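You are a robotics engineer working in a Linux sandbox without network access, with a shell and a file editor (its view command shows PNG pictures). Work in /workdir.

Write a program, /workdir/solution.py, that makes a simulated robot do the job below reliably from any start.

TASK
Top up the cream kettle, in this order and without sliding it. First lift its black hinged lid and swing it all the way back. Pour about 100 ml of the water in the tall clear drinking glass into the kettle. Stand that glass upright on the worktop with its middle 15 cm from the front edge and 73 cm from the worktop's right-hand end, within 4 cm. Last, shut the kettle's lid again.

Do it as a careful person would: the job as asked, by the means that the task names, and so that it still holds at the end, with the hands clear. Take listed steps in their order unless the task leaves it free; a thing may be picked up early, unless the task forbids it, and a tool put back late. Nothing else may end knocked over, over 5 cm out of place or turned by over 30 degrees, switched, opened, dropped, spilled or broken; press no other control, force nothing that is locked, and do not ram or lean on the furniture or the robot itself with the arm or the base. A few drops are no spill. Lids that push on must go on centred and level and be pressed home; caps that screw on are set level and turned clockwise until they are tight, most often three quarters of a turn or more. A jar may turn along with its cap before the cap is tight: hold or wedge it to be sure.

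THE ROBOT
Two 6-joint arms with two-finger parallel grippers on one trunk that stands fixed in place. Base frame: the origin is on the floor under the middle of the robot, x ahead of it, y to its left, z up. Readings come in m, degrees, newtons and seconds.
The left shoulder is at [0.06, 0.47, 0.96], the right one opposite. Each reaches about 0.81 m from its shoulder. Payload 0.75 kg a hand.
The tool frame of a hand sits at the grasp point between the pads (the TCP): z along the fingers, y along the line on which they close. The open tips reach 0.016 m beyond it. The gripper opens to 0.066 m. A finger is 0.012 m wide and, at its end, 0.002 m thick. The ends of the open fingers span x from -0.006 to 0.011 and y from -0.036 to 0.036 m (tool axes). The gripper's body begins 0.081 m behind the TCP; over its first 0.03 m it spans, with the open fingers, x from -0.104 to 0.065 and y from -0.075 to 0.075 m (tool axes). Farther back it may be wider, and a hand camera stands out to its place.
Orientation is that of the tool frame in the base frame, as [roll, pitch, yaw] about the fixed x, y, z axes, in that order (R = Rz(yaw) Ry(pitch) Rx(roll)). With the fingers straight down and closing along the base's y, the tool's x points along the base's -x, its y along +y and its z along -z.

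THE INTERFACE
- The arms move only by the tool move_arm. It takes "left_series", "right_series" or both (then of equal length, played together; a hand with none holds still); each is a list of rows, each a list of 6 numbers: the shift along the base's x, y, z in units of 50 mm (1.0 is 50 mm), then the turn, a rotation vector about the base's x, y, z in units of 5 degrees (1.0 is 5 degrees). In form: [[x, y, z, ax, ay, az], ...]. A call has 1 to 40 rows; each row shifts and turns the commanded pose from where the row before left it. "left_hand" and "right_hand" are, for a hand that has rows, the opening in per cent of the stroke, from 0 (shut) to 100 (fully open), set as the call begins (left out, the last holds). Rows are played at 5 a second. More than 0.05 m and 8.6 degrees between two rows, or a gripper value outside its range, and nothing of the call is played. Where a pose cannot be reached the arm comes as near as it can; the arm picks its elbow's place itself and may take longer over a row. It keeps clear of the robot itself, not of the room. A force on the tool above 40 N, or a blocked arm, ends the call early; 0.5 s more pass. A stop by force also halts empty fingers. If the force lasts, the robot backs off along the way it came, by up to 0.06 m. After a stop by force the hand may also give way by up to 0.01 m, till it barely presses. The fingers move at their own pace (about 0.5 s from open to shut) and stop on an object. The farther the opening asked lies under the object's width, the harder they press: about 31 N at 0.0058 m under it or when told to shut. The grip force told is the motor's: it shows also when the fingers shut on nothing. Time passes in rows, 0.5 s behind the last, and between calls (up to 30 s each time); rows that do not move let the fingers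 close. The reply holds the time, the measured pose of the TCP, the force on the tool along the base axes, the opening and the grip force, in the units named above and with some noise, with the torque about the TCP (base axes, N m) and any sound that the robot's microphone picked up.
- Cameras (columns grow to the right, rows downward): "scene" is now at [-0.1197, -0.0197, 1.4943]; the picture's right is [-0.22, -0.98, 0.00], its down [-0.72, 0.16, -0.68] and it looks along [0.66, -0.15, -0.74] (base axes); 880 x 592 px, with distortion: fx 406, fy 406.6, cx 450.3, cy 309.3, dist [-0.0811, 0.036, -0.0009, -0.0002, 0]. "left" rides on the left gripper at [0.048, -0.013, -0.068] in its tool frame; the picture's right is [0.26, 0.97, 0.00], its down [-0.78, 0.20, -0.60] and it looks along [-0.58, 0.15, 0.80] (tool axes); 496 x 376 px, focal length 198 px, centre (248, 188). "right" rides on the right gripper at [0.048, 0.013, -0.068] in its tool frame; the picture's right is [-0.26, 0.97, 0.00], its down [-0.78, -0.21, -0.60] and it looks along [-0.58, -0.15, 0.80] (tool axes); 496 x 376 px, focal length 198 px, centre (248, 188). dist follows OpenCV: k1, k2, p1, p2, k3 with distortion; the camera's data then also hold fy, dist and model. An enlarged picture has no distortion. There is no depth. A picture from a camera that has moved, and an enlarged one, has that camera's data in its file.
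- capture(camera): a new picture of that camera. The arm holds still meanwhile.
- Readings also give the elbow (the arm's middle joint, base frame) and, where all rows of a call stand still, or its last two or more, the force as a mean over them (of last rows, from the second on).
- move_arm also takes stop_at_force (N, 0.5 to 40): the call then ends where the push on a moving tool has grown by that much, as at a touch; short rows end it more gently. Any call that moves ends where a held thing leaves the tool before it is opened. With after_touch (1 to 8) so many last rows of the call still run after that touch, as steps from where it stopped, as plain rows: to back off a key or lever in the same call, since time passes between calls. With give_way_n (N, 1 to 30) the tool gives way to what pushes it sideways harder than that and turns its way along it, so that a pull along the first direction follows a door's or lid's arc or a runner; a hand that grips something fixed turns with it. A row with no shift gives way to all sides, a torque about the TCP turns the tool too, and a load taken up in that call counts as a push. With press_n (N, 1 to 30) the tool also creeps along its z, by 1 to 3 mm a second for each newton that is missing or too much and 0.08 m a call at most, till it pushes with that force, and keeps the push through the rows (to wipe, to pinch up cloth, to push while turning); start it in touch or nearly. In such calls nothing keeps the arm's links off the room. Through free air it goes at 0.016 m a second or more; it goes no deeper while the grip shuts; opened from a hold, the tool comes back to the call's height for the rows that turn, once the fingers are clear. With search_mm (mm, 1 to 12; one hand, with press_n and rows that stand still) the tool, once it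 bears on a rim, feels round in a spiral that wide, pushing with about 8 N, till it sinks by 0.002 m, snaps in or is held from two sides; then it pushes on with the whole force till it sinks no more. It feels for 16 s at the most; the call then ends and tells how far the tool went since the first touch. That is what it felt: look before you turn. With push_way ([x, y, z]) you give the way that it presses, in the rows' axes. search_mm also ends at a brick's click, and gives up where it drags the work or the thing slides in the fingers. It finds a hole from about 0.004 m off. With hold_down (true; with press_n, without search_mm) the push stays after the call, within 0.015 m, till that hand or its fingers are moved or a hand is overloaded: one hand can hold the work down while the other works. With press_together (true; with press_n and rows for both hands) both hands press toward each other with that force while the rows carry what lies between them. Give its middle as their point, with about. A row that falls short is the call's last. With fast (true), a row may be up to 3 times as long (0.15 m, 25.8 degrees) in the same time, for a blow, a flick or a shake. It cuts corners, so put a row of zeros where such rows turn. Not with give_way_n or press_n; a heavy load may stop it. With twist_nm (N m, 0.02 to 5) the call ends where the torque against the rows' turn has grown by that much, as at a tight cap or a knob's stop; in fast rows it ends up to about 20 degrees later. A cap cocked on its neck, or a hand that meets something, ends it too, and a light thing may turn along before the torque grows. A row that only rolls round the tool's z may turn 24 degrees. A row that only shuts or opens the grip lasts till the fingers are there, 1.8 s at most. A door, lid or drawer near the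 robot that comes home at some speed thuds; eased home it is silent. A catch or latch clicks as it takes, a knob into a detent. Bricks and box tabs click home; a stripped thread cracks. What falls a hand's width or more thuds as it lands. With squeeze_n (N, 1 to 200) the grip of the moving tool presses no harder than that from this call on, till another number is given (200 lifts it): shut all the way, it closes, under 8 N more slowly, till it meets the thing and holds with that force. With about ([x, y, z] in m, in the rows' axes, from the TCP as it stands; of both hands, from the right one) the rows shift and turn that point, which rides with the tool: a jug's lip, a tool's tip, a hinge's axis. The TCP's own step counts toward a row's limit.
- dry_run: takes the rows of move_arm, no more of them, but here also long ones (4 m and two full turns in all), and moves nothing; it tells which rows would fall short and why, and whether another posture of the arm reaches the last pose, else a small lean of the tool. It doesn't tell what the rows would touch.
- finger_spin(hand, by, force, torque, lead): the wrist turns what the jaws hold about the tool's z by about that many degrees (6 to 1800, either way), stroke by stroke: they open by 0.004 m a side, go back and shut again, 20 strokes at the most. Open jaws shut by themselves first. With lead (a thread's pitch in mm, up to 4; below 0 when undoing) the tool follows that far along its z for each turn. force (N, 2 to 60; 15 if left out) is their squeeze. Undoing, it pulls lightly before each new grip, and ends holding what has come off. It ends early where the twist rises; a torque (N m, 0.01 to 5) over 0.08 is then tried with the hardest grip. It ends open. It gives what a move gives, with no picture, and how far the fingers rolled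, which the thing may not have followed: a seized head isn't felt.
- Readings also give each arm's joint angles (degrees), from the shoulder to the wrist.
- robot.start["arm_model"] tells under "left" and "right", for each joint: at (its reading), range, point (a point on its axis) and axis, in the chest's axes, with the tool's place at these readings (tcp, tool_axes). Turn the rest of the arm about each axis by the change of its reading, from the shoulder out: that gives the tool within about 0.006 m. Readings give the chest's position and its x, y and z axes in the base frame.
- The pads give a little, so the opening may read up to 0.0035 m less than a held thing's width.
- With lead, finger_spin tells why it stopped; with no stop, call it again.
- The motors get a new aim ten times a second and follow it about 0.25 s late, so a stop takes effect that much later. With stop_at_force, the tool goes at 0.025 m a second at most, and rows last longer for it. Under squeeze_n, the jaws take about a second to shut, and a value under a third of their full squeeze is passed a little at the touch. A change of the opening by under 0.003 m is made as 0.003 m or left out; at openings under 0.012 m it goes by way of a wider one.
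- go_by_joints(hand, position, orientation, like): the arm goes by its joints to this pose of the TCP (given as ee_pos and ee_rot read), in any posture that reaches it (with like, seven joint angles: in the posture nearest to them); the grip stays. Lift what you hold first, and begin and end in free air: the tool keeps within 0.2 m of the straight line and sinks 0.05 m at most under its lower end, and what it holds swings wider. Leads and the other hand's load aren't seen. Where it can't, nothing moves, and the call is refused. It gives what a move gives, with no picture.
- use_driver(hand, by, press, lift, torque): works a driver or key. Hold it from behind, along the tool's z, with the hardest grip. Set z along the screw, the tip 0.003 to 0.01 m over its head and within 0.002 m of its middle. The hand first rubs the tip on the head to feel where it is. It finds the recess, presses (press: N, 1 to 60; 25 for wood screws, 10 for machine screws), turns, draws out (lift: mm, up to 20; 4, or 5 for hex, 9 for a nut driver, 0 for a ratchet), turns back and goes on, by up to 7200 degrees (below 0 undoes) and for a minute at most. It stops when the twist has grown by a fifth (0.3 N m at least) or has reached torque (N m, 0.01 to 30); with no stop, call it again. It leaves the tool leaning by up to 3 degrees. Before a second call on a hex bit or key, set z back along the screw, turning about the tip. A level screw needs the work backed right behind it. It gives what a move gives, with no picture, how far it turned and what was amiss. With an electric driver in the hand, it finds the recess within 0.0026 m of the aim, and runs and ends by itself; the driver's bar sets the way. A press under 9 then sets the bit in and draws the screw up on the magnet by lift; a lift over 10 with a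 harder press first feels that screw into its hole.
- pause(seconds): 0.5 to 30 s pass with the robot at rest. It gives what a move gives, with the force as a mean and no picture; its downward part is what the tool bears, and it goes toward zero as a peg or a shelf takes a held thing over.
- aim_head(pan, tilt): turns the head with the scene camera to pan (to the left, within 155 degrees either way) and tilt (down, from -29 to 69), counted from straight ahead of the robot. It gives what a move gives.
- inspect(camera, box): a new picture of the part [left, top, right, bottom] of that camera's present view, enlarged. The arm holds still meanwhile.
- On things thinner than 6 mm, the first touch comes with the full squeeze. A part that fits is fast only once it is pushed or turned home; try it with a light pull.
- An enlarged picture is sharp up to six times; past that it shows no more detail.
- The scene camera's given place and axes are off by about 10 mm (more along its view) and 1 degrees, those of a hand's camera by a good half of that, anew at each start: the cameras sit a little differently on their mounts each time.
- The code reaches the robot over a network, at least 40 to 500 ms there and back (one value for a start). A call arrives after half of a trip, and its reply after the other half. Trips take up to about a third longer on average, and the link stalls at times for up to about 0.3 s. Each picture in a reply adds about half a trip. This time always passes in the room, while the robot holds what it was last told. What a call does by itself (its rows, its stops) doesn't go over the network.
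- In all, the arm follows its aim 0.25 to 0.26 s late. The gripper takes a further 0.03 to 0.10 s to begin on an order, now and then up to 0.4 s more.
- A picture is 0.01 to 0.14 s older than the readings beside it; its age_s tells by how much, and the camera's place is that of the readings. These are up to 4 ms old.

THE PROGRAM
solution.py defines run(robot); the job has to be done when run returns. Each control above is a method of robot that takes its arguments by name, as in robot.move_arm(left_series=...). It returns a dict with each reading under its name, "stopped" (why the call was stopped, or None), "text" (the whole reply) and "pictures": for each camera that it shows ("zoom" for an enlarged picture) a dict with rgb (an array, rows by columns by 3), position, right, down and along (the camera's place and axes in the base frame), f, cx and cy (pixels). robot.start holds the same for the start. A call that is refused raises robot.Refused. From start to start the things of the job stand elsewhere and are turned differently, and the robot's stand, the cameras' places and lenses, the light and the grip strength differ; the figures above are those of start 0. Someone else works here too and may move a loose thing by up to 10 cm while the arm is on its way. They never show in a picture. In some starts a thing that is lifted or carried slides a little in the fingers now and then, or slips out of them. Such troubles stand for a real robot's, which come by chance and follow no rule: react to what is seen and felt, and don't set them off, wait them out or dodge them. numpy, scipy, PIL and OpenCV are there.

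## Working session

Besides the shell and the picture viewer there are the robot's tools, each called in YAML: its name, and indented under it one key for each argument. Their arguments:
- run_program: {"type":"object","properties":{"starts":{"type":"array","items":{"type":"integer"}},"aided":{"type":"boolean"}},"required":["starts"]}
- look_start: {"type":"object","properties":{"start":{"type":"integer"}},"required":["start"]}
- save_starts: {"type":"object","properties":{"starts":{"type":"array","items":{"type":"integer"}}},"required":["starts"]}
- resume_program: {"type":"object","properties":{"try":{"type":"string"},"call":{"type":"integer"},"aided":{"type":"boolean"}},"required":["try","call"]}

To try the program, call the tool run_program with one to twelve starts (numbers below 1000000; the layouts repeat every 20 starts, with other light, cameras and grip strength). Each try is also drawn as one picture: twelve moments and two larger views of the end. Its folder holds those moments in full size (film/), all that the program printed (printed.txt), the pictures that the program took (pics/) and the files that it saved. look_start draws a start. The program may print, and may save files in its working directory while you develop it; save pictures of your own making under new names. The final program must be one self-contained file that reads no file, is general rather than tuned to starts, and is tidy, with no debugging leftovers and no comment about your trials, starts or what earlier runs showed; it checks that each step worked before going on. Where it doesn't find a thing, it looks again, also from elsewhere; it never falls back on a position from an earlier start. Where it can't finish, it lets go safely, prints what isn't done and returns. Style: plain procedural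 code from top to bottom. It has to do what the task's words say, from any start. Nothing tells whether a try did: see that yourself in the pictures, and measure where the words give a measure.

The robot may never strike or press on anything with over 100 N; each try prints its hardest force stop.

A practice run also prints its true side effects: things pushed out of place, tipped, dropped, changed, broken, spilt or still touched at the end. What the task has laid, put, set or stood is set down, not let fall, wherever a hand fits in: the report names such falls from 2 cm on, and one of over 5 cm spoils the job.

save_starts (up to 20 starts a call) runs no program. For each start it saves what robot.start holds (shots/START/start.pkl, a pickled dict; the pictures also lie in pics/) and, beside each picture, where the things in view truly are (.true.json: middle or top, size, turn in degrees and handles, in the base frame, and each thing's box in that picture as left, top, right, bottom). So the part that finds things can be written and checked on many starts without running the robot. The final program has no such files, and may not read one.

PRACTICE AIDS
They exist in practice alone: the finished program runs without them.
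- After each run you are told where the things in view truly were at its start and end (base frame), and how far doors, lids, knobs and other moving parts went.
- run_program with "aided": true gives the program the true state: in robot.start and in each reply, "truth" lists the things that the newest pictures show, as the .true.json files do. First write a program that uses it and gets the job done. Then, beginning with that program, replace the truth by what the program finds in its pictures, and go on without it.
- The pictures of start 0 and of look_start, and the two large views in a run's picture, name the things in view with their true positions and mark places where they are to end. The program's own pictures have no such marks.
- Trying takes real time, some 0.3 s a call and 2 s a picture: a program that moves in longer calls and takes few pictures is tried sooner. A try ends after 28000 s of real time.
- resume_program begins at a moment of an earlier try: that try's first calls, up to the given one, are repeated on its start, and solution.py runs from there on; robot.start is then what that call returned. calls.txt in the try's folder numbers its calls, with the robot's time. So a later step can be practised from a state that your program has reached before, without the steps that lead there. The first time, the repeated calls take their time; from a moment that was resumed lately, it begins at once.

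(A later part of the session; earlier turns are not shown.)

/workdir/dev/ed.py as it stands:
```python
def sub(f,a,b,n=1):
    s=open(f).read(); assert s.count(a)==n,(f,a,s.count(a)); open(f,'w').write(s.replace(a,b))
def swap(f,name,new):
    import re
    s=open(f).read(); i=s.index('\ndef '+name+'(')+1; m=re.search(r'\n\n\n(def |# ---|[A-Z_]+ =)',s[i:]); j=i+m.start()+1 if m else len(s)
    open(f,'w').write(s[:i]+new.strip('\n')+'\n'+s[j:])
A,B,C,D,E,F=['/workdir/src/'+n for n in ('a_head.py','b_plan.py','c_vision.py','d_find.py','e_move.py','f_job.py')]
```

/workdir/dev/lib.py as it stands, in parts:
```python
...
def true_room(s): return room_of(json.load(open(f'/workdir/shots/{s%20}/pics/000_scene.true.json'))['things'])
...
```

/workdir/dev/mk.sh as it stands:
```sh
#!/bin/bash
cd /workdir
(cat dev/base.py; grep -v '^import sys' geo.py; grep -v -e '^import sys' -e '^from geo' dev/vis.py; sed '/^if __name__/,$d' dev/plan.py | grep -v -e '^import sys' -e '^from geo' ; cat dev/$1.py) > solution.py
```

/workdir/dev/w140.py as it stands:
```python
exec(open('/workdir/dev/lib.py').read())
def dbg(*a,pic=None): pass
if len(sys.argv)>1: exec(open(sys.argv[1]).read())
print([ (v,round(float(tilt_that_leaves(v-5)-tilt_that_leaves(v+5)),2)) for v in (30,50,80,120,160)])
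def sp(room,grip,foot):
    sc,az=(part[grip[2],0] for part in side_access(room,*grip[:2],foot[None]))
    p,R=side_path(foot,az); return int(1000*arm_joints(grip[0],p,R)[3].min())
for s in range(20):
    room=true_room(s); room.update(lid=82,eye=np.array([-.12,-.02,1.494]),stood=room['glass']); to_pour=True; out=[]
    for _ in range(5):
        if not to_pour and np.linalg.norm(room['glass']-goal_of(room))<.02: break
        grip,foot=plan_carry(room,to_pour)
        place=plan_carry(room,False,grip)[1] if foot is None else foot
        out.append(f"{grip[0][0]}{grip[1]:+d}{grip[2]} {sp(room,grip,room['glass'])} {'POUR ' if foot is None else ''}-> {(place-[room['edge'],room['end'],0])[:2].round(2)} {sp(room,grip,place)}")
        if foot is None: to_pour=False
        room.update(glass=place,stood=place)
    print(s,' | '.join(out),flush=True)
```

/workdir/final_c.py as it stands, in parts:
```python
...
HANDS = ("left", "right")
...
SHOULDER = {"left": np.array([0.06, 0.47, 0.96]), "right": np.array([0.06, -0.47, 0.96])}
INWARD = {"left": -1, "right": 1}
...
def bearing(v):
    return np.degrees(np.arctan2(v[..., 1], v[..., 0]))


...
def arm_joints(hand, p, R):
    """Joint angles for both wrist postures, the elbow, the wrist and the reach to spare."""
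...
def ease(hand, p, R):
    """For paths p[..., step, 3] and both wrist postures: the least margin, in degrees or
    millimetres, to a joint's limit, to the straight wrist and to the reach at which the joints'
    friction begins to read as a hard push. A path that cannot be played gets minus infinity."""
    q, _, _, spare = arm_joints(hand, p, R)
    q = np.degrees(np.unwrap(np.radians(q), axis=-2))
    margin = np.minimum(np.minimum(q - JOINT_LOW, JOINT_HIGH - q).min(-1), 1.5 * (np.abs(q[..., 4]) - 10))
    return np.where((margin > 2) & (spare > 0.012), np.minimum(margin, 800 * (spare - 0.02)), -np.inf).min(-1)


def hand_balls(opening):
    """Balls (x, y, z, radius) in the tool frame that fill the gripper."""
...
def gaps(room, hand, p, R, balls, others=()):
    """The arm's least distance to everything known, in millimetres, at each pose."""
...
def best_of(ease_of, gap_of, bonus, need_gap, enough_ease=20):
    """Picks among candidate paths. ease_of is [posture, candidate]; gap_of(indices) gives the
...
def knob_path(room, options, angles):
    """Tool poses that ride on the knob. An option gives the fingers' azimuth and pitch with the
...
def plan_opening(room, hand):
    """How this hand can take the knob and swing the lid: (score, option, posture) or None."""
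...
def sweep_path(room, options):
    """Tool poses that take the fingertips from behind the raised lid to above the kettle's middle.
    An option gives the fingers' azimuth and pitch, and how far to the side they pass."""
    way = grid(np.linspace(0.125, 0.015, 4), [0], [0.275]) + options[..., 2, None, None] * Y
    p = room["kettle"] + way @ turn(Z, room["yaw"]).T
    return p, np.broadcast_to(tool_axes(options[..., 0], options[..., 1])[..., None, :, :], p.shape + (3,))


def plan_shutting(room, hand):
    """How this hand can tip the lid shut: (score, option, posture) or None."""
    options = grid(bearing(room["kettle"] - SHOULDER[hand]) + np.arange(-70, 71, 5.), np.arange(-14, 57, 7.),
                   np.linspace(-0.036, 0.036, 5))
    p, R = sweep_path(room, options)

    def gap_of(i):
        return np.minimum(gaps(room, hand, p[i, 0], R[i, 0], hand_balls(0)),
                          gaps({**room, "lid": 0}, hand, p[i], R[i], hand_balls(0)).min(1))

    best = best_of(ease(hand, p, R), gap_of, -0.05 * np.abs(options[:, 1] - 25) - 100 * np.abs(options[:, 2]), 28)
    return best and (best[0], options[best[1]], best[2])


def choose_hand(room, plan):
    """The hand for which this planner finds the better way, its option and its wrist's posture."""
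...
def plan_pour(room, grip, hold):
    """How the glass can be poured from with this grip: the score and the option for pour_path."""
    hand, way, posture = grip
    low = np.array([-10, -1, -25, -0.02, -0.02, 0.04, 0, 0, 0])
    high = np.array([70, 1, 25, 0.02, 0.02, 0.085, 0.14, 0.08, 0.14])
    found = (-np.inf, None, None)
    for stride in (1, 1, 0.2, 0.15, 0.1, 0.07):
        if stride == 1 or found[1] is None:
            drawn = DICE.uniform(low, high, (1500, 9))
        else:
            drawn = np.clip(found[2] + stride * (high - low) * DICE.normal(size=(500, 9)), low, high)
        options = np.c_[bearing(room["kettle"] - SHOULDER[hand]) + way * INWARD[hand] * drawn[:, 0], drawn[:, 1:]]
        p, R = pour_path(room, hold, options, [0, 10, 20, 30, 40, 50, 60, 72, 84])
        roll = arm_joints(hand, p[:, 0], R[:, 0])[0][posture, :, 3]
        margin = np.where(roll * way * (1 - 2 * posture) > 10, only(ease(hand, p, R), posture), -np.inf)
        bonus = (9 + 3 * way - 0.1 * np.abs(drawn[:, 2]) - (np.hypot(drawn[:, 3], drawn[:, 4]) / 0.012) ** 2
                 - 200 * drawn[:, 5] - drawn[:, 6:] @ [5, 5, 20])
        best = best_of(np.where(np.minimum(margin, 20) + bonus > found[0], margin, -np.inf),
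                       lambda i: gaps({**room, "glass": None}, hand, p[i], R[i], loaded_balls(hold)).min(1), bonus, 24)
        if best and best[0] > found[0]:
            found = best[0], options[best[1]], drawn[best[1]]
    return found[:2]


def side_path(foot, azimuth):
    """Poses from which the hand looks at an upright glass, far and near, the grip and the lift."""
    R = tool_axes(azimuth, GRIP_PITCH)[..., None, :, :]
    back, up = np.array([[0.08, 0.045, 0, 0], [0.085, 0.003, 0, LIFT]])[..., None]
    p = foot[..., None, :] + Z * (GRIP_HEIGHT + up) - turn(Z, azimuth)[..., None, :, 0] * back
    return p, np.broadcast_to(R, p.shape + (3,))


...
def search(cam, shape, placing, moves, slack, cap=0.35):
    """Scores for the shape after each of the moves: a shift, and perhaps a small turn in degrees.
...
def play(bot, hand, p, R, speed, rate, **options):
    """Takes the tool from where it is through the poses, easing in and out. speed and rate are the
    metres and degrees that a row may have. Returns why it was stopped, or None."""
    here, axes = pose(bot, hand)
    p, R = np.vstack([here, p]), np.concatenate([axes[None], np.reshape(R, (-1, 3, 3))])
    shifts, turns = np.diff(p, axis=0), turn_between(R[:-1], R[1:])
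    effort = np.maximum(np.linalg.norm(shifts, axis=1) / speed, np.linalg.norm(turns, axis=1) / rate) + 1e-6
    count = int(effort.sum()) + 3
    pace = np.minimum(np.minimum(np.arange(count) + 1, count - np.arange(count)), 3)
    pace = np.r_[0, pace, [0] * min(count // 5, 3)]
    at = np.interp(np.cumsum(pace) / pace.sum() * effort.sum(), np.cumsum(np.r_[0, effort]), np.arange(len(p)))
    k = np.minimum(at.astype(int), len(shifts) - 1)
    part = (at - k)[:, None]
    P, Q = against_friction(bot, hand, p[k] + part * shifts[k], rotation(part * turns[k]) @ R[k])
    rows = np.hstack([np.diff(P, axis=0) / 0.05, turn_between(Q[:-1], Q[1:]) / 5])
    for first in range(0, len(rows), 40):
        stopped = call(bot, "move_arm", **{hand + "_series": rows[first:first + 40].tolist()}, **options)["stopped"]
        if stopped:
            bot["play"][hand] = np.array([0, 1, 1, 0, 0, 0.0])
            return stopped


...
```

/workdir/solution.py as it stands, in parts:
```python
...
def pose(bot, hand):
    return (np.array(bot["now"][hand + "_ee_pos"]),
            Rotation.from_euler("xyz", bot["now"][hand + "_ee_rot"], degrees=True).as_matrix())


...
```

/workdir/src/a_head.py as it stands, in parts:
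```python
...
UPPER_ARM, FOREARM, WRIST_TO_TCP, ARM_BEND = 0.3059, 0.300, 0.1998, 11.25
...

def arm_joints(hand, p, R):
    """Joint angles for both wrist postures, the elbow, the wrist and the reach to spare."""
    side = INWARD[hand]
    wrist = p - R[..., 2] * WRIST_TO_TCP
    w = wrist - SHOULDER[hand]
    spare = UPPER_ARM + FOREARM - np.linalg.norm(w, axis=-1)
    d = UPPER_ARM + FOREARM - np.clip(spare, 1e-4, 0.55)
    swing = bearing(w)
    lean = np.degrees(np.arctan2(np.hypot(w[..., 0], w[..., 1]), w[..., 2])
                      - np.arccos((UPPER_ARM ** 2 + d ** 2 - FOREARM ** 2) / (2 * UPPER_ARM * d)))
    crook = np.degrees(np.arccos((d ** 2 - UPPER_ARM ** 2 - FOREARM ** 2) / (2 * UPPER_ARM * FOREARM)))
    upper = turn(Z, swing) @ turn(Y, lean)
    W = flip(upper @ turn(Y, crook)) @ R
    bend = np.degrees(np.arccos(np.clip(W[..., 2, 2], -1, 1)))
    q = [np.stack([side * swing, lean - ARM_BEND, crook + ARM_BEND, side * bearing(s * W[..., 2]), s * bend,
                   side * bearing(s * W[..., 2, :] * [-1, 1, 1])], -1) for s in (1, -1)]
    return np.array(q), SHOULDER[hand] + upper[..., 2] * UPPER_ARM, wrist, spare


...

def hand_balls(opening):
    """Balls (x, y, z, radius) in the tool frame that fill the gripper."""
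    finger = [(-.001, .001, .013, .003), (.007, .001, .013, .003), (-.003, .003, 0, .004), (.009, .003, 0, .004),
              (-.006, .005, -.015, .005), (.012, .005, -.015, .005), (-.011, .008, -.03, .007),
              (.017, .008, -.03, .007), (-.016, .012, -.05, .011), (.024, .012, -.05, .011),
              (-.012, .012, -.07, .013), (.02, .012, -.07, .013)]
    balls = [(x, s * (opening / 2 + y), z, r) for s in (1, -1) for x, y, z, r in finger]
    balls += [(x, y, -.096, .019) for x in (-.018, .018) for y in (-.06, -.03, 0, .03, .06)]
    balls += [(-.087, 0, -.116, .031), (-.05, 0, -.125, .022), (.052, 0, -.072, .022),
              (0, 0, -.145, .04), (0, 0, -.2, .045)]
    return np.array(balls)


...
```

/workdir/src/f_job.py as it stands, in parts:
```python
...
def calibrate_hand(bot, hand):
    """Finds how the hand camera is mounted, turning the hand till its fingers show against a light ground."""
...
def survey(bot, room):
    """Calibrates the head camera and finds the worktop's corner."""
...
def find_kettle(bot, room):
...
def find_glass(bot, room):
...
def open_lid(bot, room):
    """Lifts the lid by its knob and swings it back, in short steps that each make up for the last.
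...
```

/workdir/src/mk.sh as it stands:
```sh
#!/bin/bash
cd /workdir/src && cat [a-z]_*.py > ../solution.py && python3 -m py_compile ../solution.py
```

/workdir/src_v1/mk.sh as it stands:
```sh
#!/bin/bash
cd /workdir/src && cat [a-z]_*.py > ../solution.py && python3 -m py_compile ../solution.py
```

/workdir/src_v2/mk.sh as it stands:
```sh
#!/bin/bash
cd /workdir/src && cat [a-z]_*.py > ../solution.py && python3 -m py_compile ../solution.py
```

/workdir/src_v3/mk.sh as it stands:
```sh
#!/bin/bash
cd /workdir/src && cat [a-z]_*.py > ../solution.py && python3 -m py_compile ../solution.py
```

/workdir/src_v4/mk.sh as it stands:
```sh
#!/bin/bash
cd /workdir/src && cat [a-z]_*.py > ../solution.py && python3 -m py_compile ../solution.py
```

View /workdir/pics/z.png

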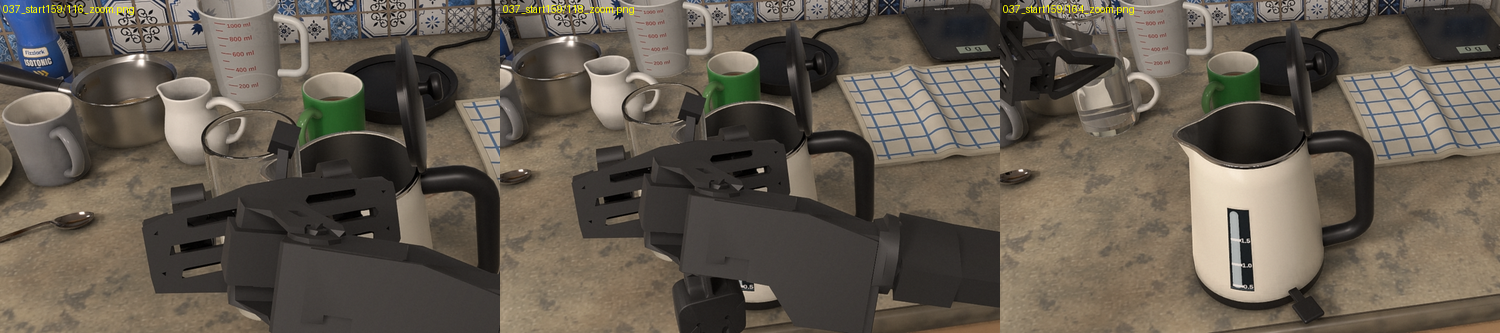

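```bash
cd /workdir; cp final_c.py solution.py
cat > dev/v140.py <<'EOF'
def side_access(room, hand, way, feet):
    offsets = np.arange(10, 81, 7.)
    azimuths = bearing(feet - SHOULDER[hand])[:, None] + way * INWARD[hand] * offsets
    p, R = side_path(feet[:, None], azimuths)
    margin = ease(hand, p, R)
    gap, easy = np.zeros(azimuths.shape), np.isfinite(margin.max(0))
    gap[easy] = gaps({**room, "glass": None}, hand, p[easy], R[easy], hand_balls(0.066)).min(1)
    stretch = np.maximum(0.075 - arm_joints(hand, p, R)[3].min(-1), 0)
    bonus = -0.03 * np.abs(offsets - (35, 60, 15)[room["troubles"] % 3]) - (way < 0) - float(sys.argv[2]) * stretch
    score = np.where(gap > 0, np.minimum(margin, 20) - 30 * np.maximum(1 - gap / 30, 0) + bonus, -np.inf)
    return score.max(-1), azimuths[np.arange(len(feet)), score.argmax(-1)]
EOF
(python3 dev/w140.py dev/v140.py 150 > /tmp/a.txt &  python3 dev/w140.py dev/v140.py 300 > /tmp/b.txt; wait); cat /tmp/a.txt /tmp/b.txt
python3 - <<'EOF'
import glob,re,numpy as np
out={}
for f in sorted(glob.glob('runs/02[2-5]*/moves.txt')+glob.glob('runs/032*/moves.txt')):
    for l in open(f):
        m=re.search(r'\] (\w+) d .* F (\d+) spare (\d+)',l)
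        if m and int(m[3])<110:
            d=.606-int(m[3])/1000; out.setdefault((f[5:17],m[1]),[]).append(int(m[2])*np.sqrt(.303**2-d*d/4))
print(np.sort([round(max(v),1) for v in out.values() if len(v)>5]))
EOF
```

```text
[(30, 1.43), (50, 1.25), (80, 1.11), (120, 1.04), (160, 1.07)]
0 r+11 256 POUR -> [0.15 0.33] 259 | r-10 291 -> [0.09 0.63] 106 | l+10 182 -> [0.15 0.73] 213
1 r-10 333 -> [0.08 0.65] 121 | l+10 233 POUR -> [0.15 0.73] 245
2 r+11 301 POUR -> [0.09 0.37] 280 | l-10 66 -> [0.15 0.73] 272
3 r+10 281 POUR -> [0.12 0.21] 284 | r-10 284 -> [0.08 0.71] 57 | l+10 217 -> [0.15 0.73] 178
4 r+11 285 POUR -> [0.12 0.33] 289 | r-10 289 -> [0.08 0.65] 61 | l+10 268 -> [0.15 0.73] 272
5 r-10 291 -> [0.09 0.67] 74 | l+10 210 POUR -> [0.15 0.73] 213
6 r+11 217 POUR -> [0.17 0.31] 213 | r-10 213 -> [0.09 0.67] 49 | l+10 179 -> [0.15 0.73] 178
7 r+10 310 POUR -> [0.14 0.29] 309 | r-10 309 -> [0.08 0.71] 52 | l+10 273 -> [0.15 0.73] 245
8 r+11 269 POUR -> [0.18 0.29] 273 | r-10 273 -> [0.08 0.69] 108 | l+10 200 -> [0.15 0.73] 183
9 r+11 350 POUR -> [0.09 0.27] 352 | r-10 330 -> [0.15 0.73] 52
10 r+10 321 POUR -> [0.05 0.37] 295 | l-10 80 -> [0.15 0.73] 272
11 r-10 290 -> [0.05 0.67] 85 | l+11 286 POUR -> [0.15 0.73] 272
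12 r+11 225 POUR -> [0.19 0.23] 219 | r-10 219 -> [0.08 0.63] 91 | l+10 165 -> [0.15 0.73] 178
13 r-10 241 -> [0.08 0.73] 48 | l+10 305 POUR -> [0.15 0.73] 272
14 r+11 286 POUR -> [0.05 0.37] 276 | l-10 62 -> [0.15 0.73] 240
15 r+10 265 POUR -> [0.05 0.41] 224 | l-10 74 -> [0.15 0.73] 203
16 r-10 206 -> [0.08 0.71] 57 | l+10 217 POUR -> [0.15 0.73] 178
17 r+10 229 POUR -> [0.05 0.47] 217 | l-10 83 -> [0.15 0.73] 178
18 r+11 283 POUR -> [0.15 0.29] 285 | r-10 285 -> [0.09 0.65] 53 | l+10 258 -> [0.15 0.73] 272
19 r-10 266 POUR -> [0.05 0.71] 53 | l+10 230 -> [0.15 0.73] 178
[(30, 1.43), (50, 1.25), (80, 1.11), (120, 1.04), (160, 1.07)]
0 r+11 256 POUR -> [0.15 0.33] 259 | r-10 291 -> [0.09 0.63] 106 | l+10 182 -> [0.15 0.73] 213
1 r-10 333 -> [0.08 0.65] 121 | l+10 233 POUR -> [0.15 0.73] 245
2 r+11 301 POUR -> [0.08 0.37] 288 | l-10 73 -> [0.15 0.73] 272
3 r+10 281 POUR -> [0.12 0.21] 284 | r-10 284 -> [0.08 0.71] 67 | l+10 217 -> [0.15 0.73] 178
4 r+11 285 POUR -> [0.12 0.33] 289 | r-10 289 -> [0.08 0.65] 61 | l+10 268 -> [0.15 0.73] 272
5 r-10 291 -> [0.09 0.67] 90 | l+10 210 POUR -> [0.15 0.73] 213
6 r+11 217 POUR -> [0.17 0.31] 213 | r-10 213 -> [0.08 0.67] 76 | l+10 192 -> [0.15 0.73] 178
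7 r+10 310 POUR -> [0.14 0.29] 309 | r-10 309 -> [0.05 0.71] 77 | l+10 281 -> [0.15 0.73] 245
8 r+11 269 POUR -> [0.18 0.29] 273 | r-10 273 -> [0.08 0.69] 108 | l+10 200 -> [0.15 0.73] 183
9 r+11 350 POUR -> [0.09 0.27] 352 | r-10 330 -> [0.09 0.61] 107 | l+10 193 -> [0.15 0.73] 245
10 r+10 321 POUR -> [0.05 0.37] 295 | l-10 80 -> [0.15 0.73] 272
11 r-10 290 -> [0.05 0.67] 85 | l+11 286 POUR -> [0.15 0.73] 272
12 r+11 225 POUR -> [0.19 0.23] 219 | r-10 219 -> [0.08 0.63] 91 | l+10 165 -> [0.15 0.73] 178
13 r-10 241 -> [0.05 0.73] 54 | l+10 312 POUR -> [0.15 0.73] 272
14 r+11 286 POUR -> [0.05 0.37] 276 | l-10 72 -> [0.15 0.73] 240
15 r+10 265 POUR -> [0.05 0.41] 224 | l-10 74 -> [0.15 0.73] 203
16 r-10 206 -> [0.08 0.71] 67 | l+10 217 POUR -> [0.15 0.73] 178
17 r+10 229 POUR -> [0.05 0.47] 217 | l-10 83 -> [0.15 0.73] 178
18 r+11 283 POUR -> [0.15 0.29] 285 | r-10 285 -> [0.08 0.65] 79 | l+10 268 -> [0.15 0.73] 272
19 r-10 266 POUR -> [0.05 0.71] 53 | l+10 230 -> [0.15 0.73] 178
[2.8 3.  3.1 3.2 3.2 3.3 3.3 3.4 3.4 3.5 3.5 3.5 3.6 3.6 3.7 3.7 3.7 3.7
 3.8 3.9 3.9 3.9 3.9 3.9 3.9 3.9 4.  4.1 4.1 4.1 4.1 4.2 4.2 4.2 4.2 4.3
 4.3 4.4 4.4 4.5 4.5 4.5 4.5 4.5 4.5 4.6]
```

```bash
cd /workdir; cat > dev/w141.py <<'EOF'
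exec(open('/workdir/dev/lib.py').read())
def dbg(*a,pic=None): pass
for s in range(20):
    room=true_room(s); t=''
    for h in HANDS:
        b=plan_opening(room,h)
        if b:
            p,R=knob_path(room,b[1],np.array([0,15,30,45,60,82.])); t+=f" {h[0]} {b[0]:5.1f} {b[1][1:]} {(1000*arm_joints(h,p,R)[3]).astype(int)}"
    room['lid']=82
    h,o,k=choose_hand(room,plan_shutting); p,R=sweep_path(room,o)
    print(s,t,'| shut',h[0],(1000*arm_joints(h,p,R)[3]).astype(int))
EOF
python3 dev/w141.py; grep -h spare runs/024_start106/moves.txt | head -28 | sed -E 's/ q .* F / F /' | tr '\n' ';'
```

```text
0  l  13.3 [13.     0.008] [ 50  59  70  83  97 118] | shut l [89 79 67 53]
1  r  21.1 [16.     0.002] [ 59  59  65  76  93 125] | shut r [112 107 100  91]
2  r  24.2 [20.     0.002] [79 73 68 66 67 74] | shut r [ 58  76  92 105]
3  l  13.7 [20.     0.002] [ 50  62  75  86  97 107] r  24.2 [20.     0.002] [ 73  96 119 140 159 177] | shut r [127 101  73  45]
4  l  24.2 [20.     0.002] [125 121 119 120 122 129] | shut l [52 64 73 81]
5  r  24.2 [20.     0.002] [ 96 120 143 165 183 199] | shut r [139 113  85  57]
6  l  -4.3 [13.     0.008] [65 54 44 35 29 24] | shut l [46 64 81 95]
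7  l  24.2 [20.     0.002] [ 60  84 108 128 145 158] r   6.1 [16.     0.002] [128 109  93  80  72  66] | shut l [132 105  78  49]
8  l  15.5 [13.     0.008] [77 68 61 55 51 49] | shut l [45 62 76 88]
9  l  23.0 [16.     0.002] [74 68 63 59 58 60] r  -4.9 [13.     0.008] [137 118 100  84  71  59] | shut l [46 60 73 82]
10  l  23.6 [20.     0.002] [ 55  80 103 124 139 150] r  24.2 [20.     0.002] [105 102 101 104 109 120] | shut l [132 104  75  46]
11  l  18.2 [13.     0.008] [132 113  96  80  67  54] r  20.6 [20.     0.002] [ 48  72  96 116 132 142] | shut r [143 116  87  57]
12  l   4.0 [13.     0.008] [ 39  53  66  80  91 103] | shut l [95 80 63 44]
13  l  23.1 [20.     0.002] [ 84  81  82  87  97 117] r   2.7 [16.     0.002] [ 27  44  64  83 101 123] | shut l [98 99 96 91]
14  l  20.0 [16.     0.002] [ 55  76  94 110 121 126] r -10.3 [13.     0.008] [88 71 54 40 28 17] | shut l [123  99  73  46]
15  l  16.3 [16.     0.008] [ 48  70  89 105 114 116] | shut l [135 106  76  46]
16  l  24.2 [20.     0.002] [52 54 58 63 69 79] | shut l [47 53 57 58]
17  r  24.2 [20.     0.002] [ 79  83  87  93 100 111] | shut r [56 62 66 67]
18  l  21.8 [16.     0.002] [ 60  65  75  91 111 146] | shut l [128 112  94  74]
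19  r  24.2 [20.     0.002] [ 89 109 130 151 173 199] | shut r [141 118  93  67]
[13] left d 384 err [-3.3 -0.1 -1. ] F 22 spare 45;[15] left d 16 err [ 2.4 -1.5 -9.3] F 24 spare 53;[17] left d 32 err [-1.2 -0.5  0.5] F 18 spare 66;[19] left d 19 err [-0.2  0.3 -0.2] F 23 spare 74;[21] left d 52 err [-4.3  2.7  6.6] F 19 spare 58;[22] left d 8 err [ 0.  -0.5  0.2] F 21 spare 58;[24] left d 3 err [ 0.1 -0.  -0.5] F 14 spare 56;[25] left d 4 err [ 0.1 -0.1  0.2] F 22 spare 54;[26] left d 5 err [ 0.2  0.3 -0.1] F 20 spare 51;[27] left d 8 err [-0.4  0.  -0.1] F 22 spare 47;[28] left d 10 err [ 0.8 -0.2  0.5] F 26 spare 42;[29] left d 9 err [ 0.1 -0.3 -0.3] F 23 spare 37;[30] left d 10 err [ 0.  -0.2 -0.4] F 25 spare 32;[31] left d 10 err [ 0.8  0.  -0.3] F 26 spare 28;[32] left d 9 err [ 0.1 -0.4 -0.7] F 21 spare 25;[33] left d 10 err [-0.3 -0.1 -0.7] F 20 spare 22;[34] left d 10 err [ 0.3 -0.3 -0.9] F 29 spare 20;[35] left d 9 err [ 0.6 -0.2 -0.6] F 16 spare 18;[36] left d 9 err [ 0.3 -0.6 -0.7] F 30 spare 17;[38] left d 65 err [ 1.2 -0.3 -6. ] F 29 spare 33;[39] left d 434 err [ 9.2  5.5 23.4] F 7 spare 211;[46] right d 309 err [-3.4 -2.9 -3.5] F 11 spare 228;[48] right d 72 err [-0.6  0.6  1.4] F 6 spare 257;[50] right d 5 err [-0.8  0.7 -0. ] F 11 spare 253;[51] right d 1 err [ 0.8 -0.1  0.9] F 10 spare 253;[53] right d 45 err [ 0.4 -0.5 -0.3] F 8 spare 234;[57] right d 30 err [ -0.5  -0.5 -12.9] F 14 spare 224;[58] right d 84 err [1.3 0.1 3.2] F 17 spare 266;
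```

```bash
cd /workdir; cp -r src src_v4; cat dev/x_lid2.py; python3 - <<'EOF'
exec(open('dev/ed.py').read())
sub(A,'''    """For paths p[..., step, 3] and both wrist postures: the least margin, in degrees or
    millimetres, to a joint's limit, to the straight wrist and to the reach at which the joints'
    friction begins to read as a hard push. A path that cannot be played gets minus infinity."""''',
'''    """For paths p[..., step, 3] and both wrist postures: the least margin, in degrees or their like,
    to a joint's limit, to the straight wrist and to the full stretch, near which the joints' friction
    reads as a hard push. A path that cannot be played gets minus infinity."""''')
sub(A,'''    return np.where((margin > 2) & (spare > 0.012), np.minimum(margin, 800 * (spare - 0.02)), -np.inf).min(-1)''',
'''    slack = np.minimum(800 * (spare - 0.02), 300 * spare)
    return np.where((margin > 2) & (spare > 0.012), np.minimum(margin, slack), -np.inf).min(-1)''')
EOF
(python3 dev/w140.py > /tmp/a.txt &  python3 dev/w141.py > /tmp/b.txt; wait); cat /tmp/a.txt /tmp/b.txt
```

```text
def true_state(bot):
    T = call(bot, "inspect", camera="scene", box=bot["box"])["truth"]
    T = T["things"] if isinstance(T, dict) else T
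    k = [t for t in T if t["name"] == "kettle"][0]; l = [t for t in T if t["name"] == "kettle lid"]
    return np.array(k["centre"]), k["yaw"], (l[0] if l else None)

_follow, _set_grip = follow, set_grip
def follow(bot, hand, p, R, speed=0.03, rate=6.0):
    _follow(bot, hand, p, R, speed, rate)
    if speed == 0.005: report(bot, hand, (pose(bot, hand)[0] - p) * 1000, turn_between(R, pose(bot, hand)[1]))
def set_grip(bot, hand, opening):
    _set_grip(bot, hand, opening)
    if 'k0' in bot: report(bot, hand, np.zeros(3), np.zeros(3))
def report(bot, hand, err, rot):
    c, yaw, l = true_state(bot); K = turn(Z, bot['k0'][1])
    dbg('TRUE', ((c - bot['k0'][0]) @ K * 1000).round(1), yaw - bot['k0'][1], 'lid', l and [l[k] for k in l if k in ('value', 'angle', 'turned_to', 'q', 'position', 'at')], 'err', (err @ K).round(1), (rot @ K).round(1), 'F', (np.array(bot['now'][hand + '_ft_force']) @ K).round(), 'w', width(bot, hand), joints(bot, hand).round())

def run(robot):
    bot = {"robot": robot, "now": robot.start, "heard": "", "head": np.zeros(6), "grip": None,
           "play": {hand: np.zeros(6) for hand in HANDS}}
    room = {"lid": 0.0, "glass": None, "pours": 0, "troubles": 0}
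    survey(bot, room); bot["mount"] = {hand: calibrate_hand(bot, hand) for hand in HANDS}
    find_kettle(bot, room); find_glass(bot, room)
    m = project(bot['view'], room['kettle'] + Z * .15); bot['box'] = [int(v) for v in np.r_[m - [90, 70], m + [90, 70]]]
    bot['k0'] = true_state(bot); dbg('lid truth', bot['k0'])
    try: open_lid(bot, room)
    except Trouble as t: print(t)
    raise SystemError('dev stop')
[(30, 1.43), (50, 1.25), (80, 1.11), (120, 1.04), (160, 1.07)]
0 r+11 256 POUR -> [0.15 0.33] 259 | r-10 291 -> [0.09 0.63] 106 | l+10 182 -> [0.15 0.73] 213
1 r-10 333 POUR -> [0.09 0.67] 96 | l+10 237 -> [0.15 0.73] 245
2 r+11 301 POUR -> [0.09 0.37] 280 | l-10 66 -> [0.15 0.73] 272
3 r+10 281 POUR -> [0.12 0.21] 284 | r-10 284 -> [0.08 0.71] 67 | l+10 217 -> [0.15 0.73] 178
4 r+11 285 POUR -> [0.12 0.33] 289 | r-10 289 -> [0.08 0.65] 61 | l+10 268 -> [0.15 0.73] 272
5 r-10 291 -> [0.08 0.65] 100 | l+10 207 POUR -> [0.15 0.73] 213
6 r+11 217 POUR -> [0.17 0.31] 213 | r-10 213 -> [0.09 0.67] 49 | l+10 179 -> [0.15 0.73] 178
7 r+10 310 POUR -> [0.14 0.29] 309 | r-10 309 -> [0.08 0.71] 52 | l+10 273 -> [0.15 0.73] 245
8 r+11 269 POUR -> [0.18 0.29] 273 | r-10 273 -> [0.08 0.69] 108 | l+10 200 -> [0.15 0.73] 183
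9 r+11 350 POUR -> [0.09 0.27] 352 | r-10 330 -> [0.15 0.73] 62
10 r+10 321 POUR -> [0.05 0.35] 304 | l-10 62 -> [0.15 0.73] 272
11 r-10 290 -> [0.05 0.67] 68 | l+10 286 POUR -> [0.15 0.73] 272
12 r+11 225 POUR -> [0.19 0.23] 219 | r-10 219 -> [0.08 0.63] 91 | l+10 165 -> [0.15 0.73] 178
13 r-10 241 -> [0.08 0.73] 48 | l+10 305 POUR -> [0.15 0.73] 272
14 r+11 286 POUR -> [0.05 0.37] 276 | l-10 62 -> [0.15 0.73] 240
15 r+10 265 POUR -> [0.08 0.41] 211 | l-10 65 -> [0.15 0.73] 203
16 r-10 206 -> [0.08 0.71] 67 | l+10 217 POUR -> [0.15 0.73] 178
17 r+10 229 POUR -> [0.05 0.45] 230 | l-10 66 -> [0.15 0.73] 178
18 r+11 283 POUR -> [0.15 0.29] 285 | r-10 285 -> [0.09 0.65] 53 | l+10 258 -> [0.15 0.73] 272
19 r-10 266 -> [0.05 0.71] 53 | l+10 230 POUR -> [0.15 0.73] 178
0  l   9.3 [16.     0.002] [ 40  50  62  77  92 116] | shut l [110 101  89  75]
1  r  16.4 [16.     0.002] [ 70  71  78  89 106 137] | shut r [127 115 100  82]
2  r  22.9 [16.     0.002] [113 103  96  90  87  86] | shut r [ 69  88 104 118]
3  l  13.2 [20.     0.002] [ 50  62  75  86  97 107] r  24.2 [20.     0.002] [ 89 113 137 157 172 183] | shut r [144 120  94  67]
4  l  24.2 [20.     0.002] [118 115 114 116 119 128] | shut l [ 79  90  99 106]
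5  r  24.2 [20.     0.002] [ 96 120 143 165 183 199] | shut r [148 122  95  66]
6  l  -4.3 [13.     0.008] [65 54 44 35 29 24] | shut l [ 64  83 100 115]
7  l  17.6 [16.     0.008] [ 80 103 123 140 150 154] r   6.1 [16.     0.002] [128 109  93  80  72  66] | shut l [153 126  98  69]
8  l   8.4 [16.     0.002] [60 52 45 40 38 38] | shut l [ 62  78  91 103]
9  l  14.6 [16.     0.002] [74 68 63 59 58 60] r  -4.9 [13.     0.008] [137 118 100  84  71  59] | shut l [ 69  84  97 107]
10  l  13.7 [20.     0.002] [ 55  80 103 124 139 150] r  24.2 [20.     0.002] [105 102 101 104 109 120] | shut r [ 72  88 103 115]
11  l  10.9 [16.     0.002] [102  86  71  60  51  46] r  12.6 [20.     0.002] [ 48  72  96 116 132 142] | shut r [163 135 105  75]
12  l   3.6 [16.     0.002] [ 29  43  59  74  87 102] | shut l [140 118  94  68]
13  l  22.0 [16.     0.002] [ 92  88  87  92 100 119] r   2.7 [16.     0.002] [ 27  44  64  83 101 123] | shut l [91 92 91 87]
14  l  12.2 [20.     0.002] [ 46  70  92 111 125 134] r -10.3 [13.     0.008] [88 71 54 40 28 17] | shut l [151 123  95  65]
15  l   8.0 [16.     0.008] [ 48  70  89 105 114 116] | shut l [156 127  97  67]
16  l  16.2 [20.     0.002] [59 60 62 66 72 81] | shut l [74 81 85 87]
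17  r  24.2 [20.     0.002] [ 91  92  96 100 106 116] | shut r [66 73 78 80]
18  l  21.3 [16.     0.002] [110 120 132 148 165 191] | shut l [123 107  88  67]
19  r  24.2 [20.     0.002] [ 98 118 139 161 180 203] | shut r [141 118  93  67]
```

```bash
cd /workdir; cp src_v4/a_head.py src/a_head.py; python3 - <<'EOF'
exec(open('dev/ed.py').read())
sub(A,'''def arm_joints(hand, p, R):
    """Joint angles for both wrist postures, the elbow, the wrist and the reach to spare."""
    side = INWARD[hand]
    wrist = p - R[..., 2] * WRIST_TO_TCP
    w = wrist - SHOULDER[hand]
    spare = UPPER_ARM + FOREARM - np.linalg.norm(w, axis=-1)
''','''def reach_to_spare(hand, p, R):
    return UPPER_ARM + FOREARM - np.linalg.norm(p - R[..., 2] * WRIST_TO_TCP - SHOULDER[hand], axis=-1)


def arm_joints(hand, p, R):
    """Joint angles for both wrist postures, the elbow, the wrist and the reach to spare."""
    side, spare = INWARD[hand], reach_to_spare(hand, p, R)
    wrist = p - R[..., 2] * WRIST_TO_TCP
    w = wrist - SHOULDER[hand]
''')
sub(A,'''def hand_balls(opening):''','''def strain(hand, p, R):
    """What such paths lose for coming near that reach at all."""
    return 300 * np.maximum(0.07 - reach_to_spare(hand, p, R).min(-1), 0)


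def hand_balls(opening):''')
sub(B,'''    best = best_of(ease(hand, p, R), gap_of, -0.05 * np.abs(options[:, 1] - 25) - 100 * np.abs(options[:, 2]), 28)
''','''    bonus = -0.05 * np.abs(options[:, 1] - 25) - 100 * np.abs(options[:, 2]) - strain(hand, p, R)
    best = best_of(ease(hand, p, R), gap_of, bonus, 28)
''')
sub(B,'''                 - 200 * drawn[:, 5] - drawn[:, 6:] @ [5, 5, 20])''','''                 - 200 * drawn[:, 5] - drawn[:, 6:] @ [5, 5, 20] - strain(hand, p, R))''')
sub(B,'''[room["troubles"] % 3]) - (way < 0)
''','''[room["troubles"] % 3]) - (way < 0) - strain(hand, p, R)
''')
sub(E,'''    metres and degrees that a row may have. Returns why it was stopped, or None."""''','''    metres and degrees that a row may have; near its full stretch the arm bends and straightens more
    slowly, which keeps the friction down. Returns why it was stopped, or None."""''')
sub(E,'''    effort = np.maximum(np.linalg.norm(shifts, axis=1) / speed, np.linalg.norm(turns, axis=1) / rate) + 1e-6
''','''    spare = reach_to_spare(hand, p, R)
    bending = np.abs(np.diff(spare)) / np.maximum((np.minimum(spare[:-1], spare[1:]) - 0.035) / 4, 0.003)
    effort = np.max([np.linalg.norm(shifts, axis=1) / speed, np.linalg.norm(turns, axis=1) / rate, bending], 0) + 1e-6
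''')
EOF
(python3 dev/w140.py > /tmp/a.txt &  python3 dev/w141.py > /tmp/b.txt; wait); cat /tmp/a.txt; sed -E 's/^([0-9]+).*\|/\1/' /tmp/b.txt | tr '\n' ';'
```

```text
[(30, 1.43), (50, 1.25), (80, 1.11), (120, 1.04), (160, 1.07)]
0 r+11 256 POUR -> [0.15 0.33] 259 | r-10 291 -> [0.09 0.63] 106 | l+10 182 -> [0.15 0.73] 213
1 r-10 333 -> [0.08 0.65] 121 | l+10 233 POUR -> [0.15 0.73] 245
2 r+11 301 POUR -> [0.09 0.37] 280 | l-10 66 -> [0.15 0.73] 272
3 r+10 281 POUR -> [0.12 0.21] 284 | r-10 284 -> [0.08 0.71] 67 | l+10 217 -> [0.15 0.73] 178
4 r+11 285 POUR -> [0.12 0.33] 289 | r-10 289 -> [0.08 0.65] 61 | l+10 268 -> [0.15 0.73] 272
5 r-10 291 -> [0.05 0.65] 109 | l+10 218 POUR -> [0.15 0.73] 213
6 r+11 217 POUR -> [0.17 0.31] 213 | r-10 213 -> [0.09 0.67] 49 | l+10 179 -> [0.15 0.73] 178
7 r+10 310 POUR -> [0.14 0.29] 309 | r-10 309 -> [0.05 0.71] 77 | l+10 281 -> [0.15 0.73] 245
8 r+11 269 POUR -> [0.18 0.29] 273 | r-10 273 -> [0.08 0.69] 108 | l+10 200 -> [0.15 0.73] 183
9 r+11 350 POUR -> [0.09 0.27] 352 | r-10 330 -> [0.15 0.73] 62
10 r+10 321 POUR -> [0.05 0.37] 295 | l-10 80 -> [0.15 0.73] 272
11 r-10 290 -> [0.05 0.67] 85 | l+10 286 POUR -> [0.15 0.73] 272
12 r+11 225 POUR -> [0.19 0.23] 219 | r-10 219 -> [0.08 0.63] 91 | l+10 165 -> [0.15 0.73] 178
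13 r-10 241 -> [0.08 0.73] 48 | l+10 305 POUR -> [0.15 0.73] 272
14 r+10 286 POUR -> [0.05 0.37] 276 | l-10 62 -> [0.15 0.73] 240
15 r+10 265 POUR -> [0.05 0.41] 224 | l-10 74 -> [0.15 0.73] 203
16 r-10 206 -> [0.08 0.71] 67 | l+10 217 POUR -> [0.15 0.73] 178
17 r+10 229 POUR -> [0.05 0.47] 217 | l-10 69 -> [0.15 0.73] 178
18 r+11 283 POUR -> [0.15 0.29] 285 | r-10 285 -> [0.08 0.65] 79 | l+10 268 -> [0.15 0.73] 272
19 r-10 266 -> [0.05 0.71] 53 | l+10 230 POUR -> [0.15 0.73] 178
0 shut l [110 101  89  75];1 shut r [127 115 100  82];2 shut r [ 69  88 104 118];3 shut r [166 141 115  88];4 shut l [ 79  90  99 106];5 shut r [165 141 115  89];6 shut l [ 64  83 100 115];7 shut l [153 126  98  69];8 shut l [ 76  93 107 118];9 shut l [ 78  92 103 112];10 shut r [ 81  96 110 121];11 shut r [163 135 105  75];12 shut l [144 122 100  75];13 shut l [91 92 91 87];14 shut l [171 143 115  85];15 shut l [163 134 105  75];16 shut l [74 81 85 87];17 shut r [71 79 85 89];18 shut l [128 112  94  74];19 shut r [150 129 106  81];
```

```bash
cd /workdir
cat > dev/x_lid3.py <<'EOF'

_follow = follow
FS=[]
def follow(bot, hand, p, R, speed=0.03, rate=6.0):
    _follow(bot, hand, p, R, speed, rate)
    if speed == 0.005: FS.append((int(1000*reach_to_spare(hand,*pose(bot,hand))),int(np.linalg.norm(bot['now'][hand+'_ft_force']))))
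def run(robot):
    bot = {"robot": robot, "now": robot.start, "heard": "", "head": np.zeros(6), "grip": None,
           "play": {hand: np.zeros(6) for hand in HANDS}}
    room = {"lid": 0.0, "glass": None, "pours": 0, "troubles": 0}
    survey(bot, room); bot["mount"] = {hand: calibrate_hand(bot, hand) for hand in HANDS}
    find_kettle(bot, room); find_glass(bot, room)
    try: open_lid(bot, room)
    except Trouble as t: print(str(t)[:60])
    print(' '.join(f'{a}:{b}' for a,b in FS[3:]))
    raise SystemExit(1)
EOF
bash src/mk.sh; cat dev/x_lid3.py >> solution.py; sed -i 's/raise SystemExit(1)/raise SystemError/' solution.py
```

```text
(no output)
```

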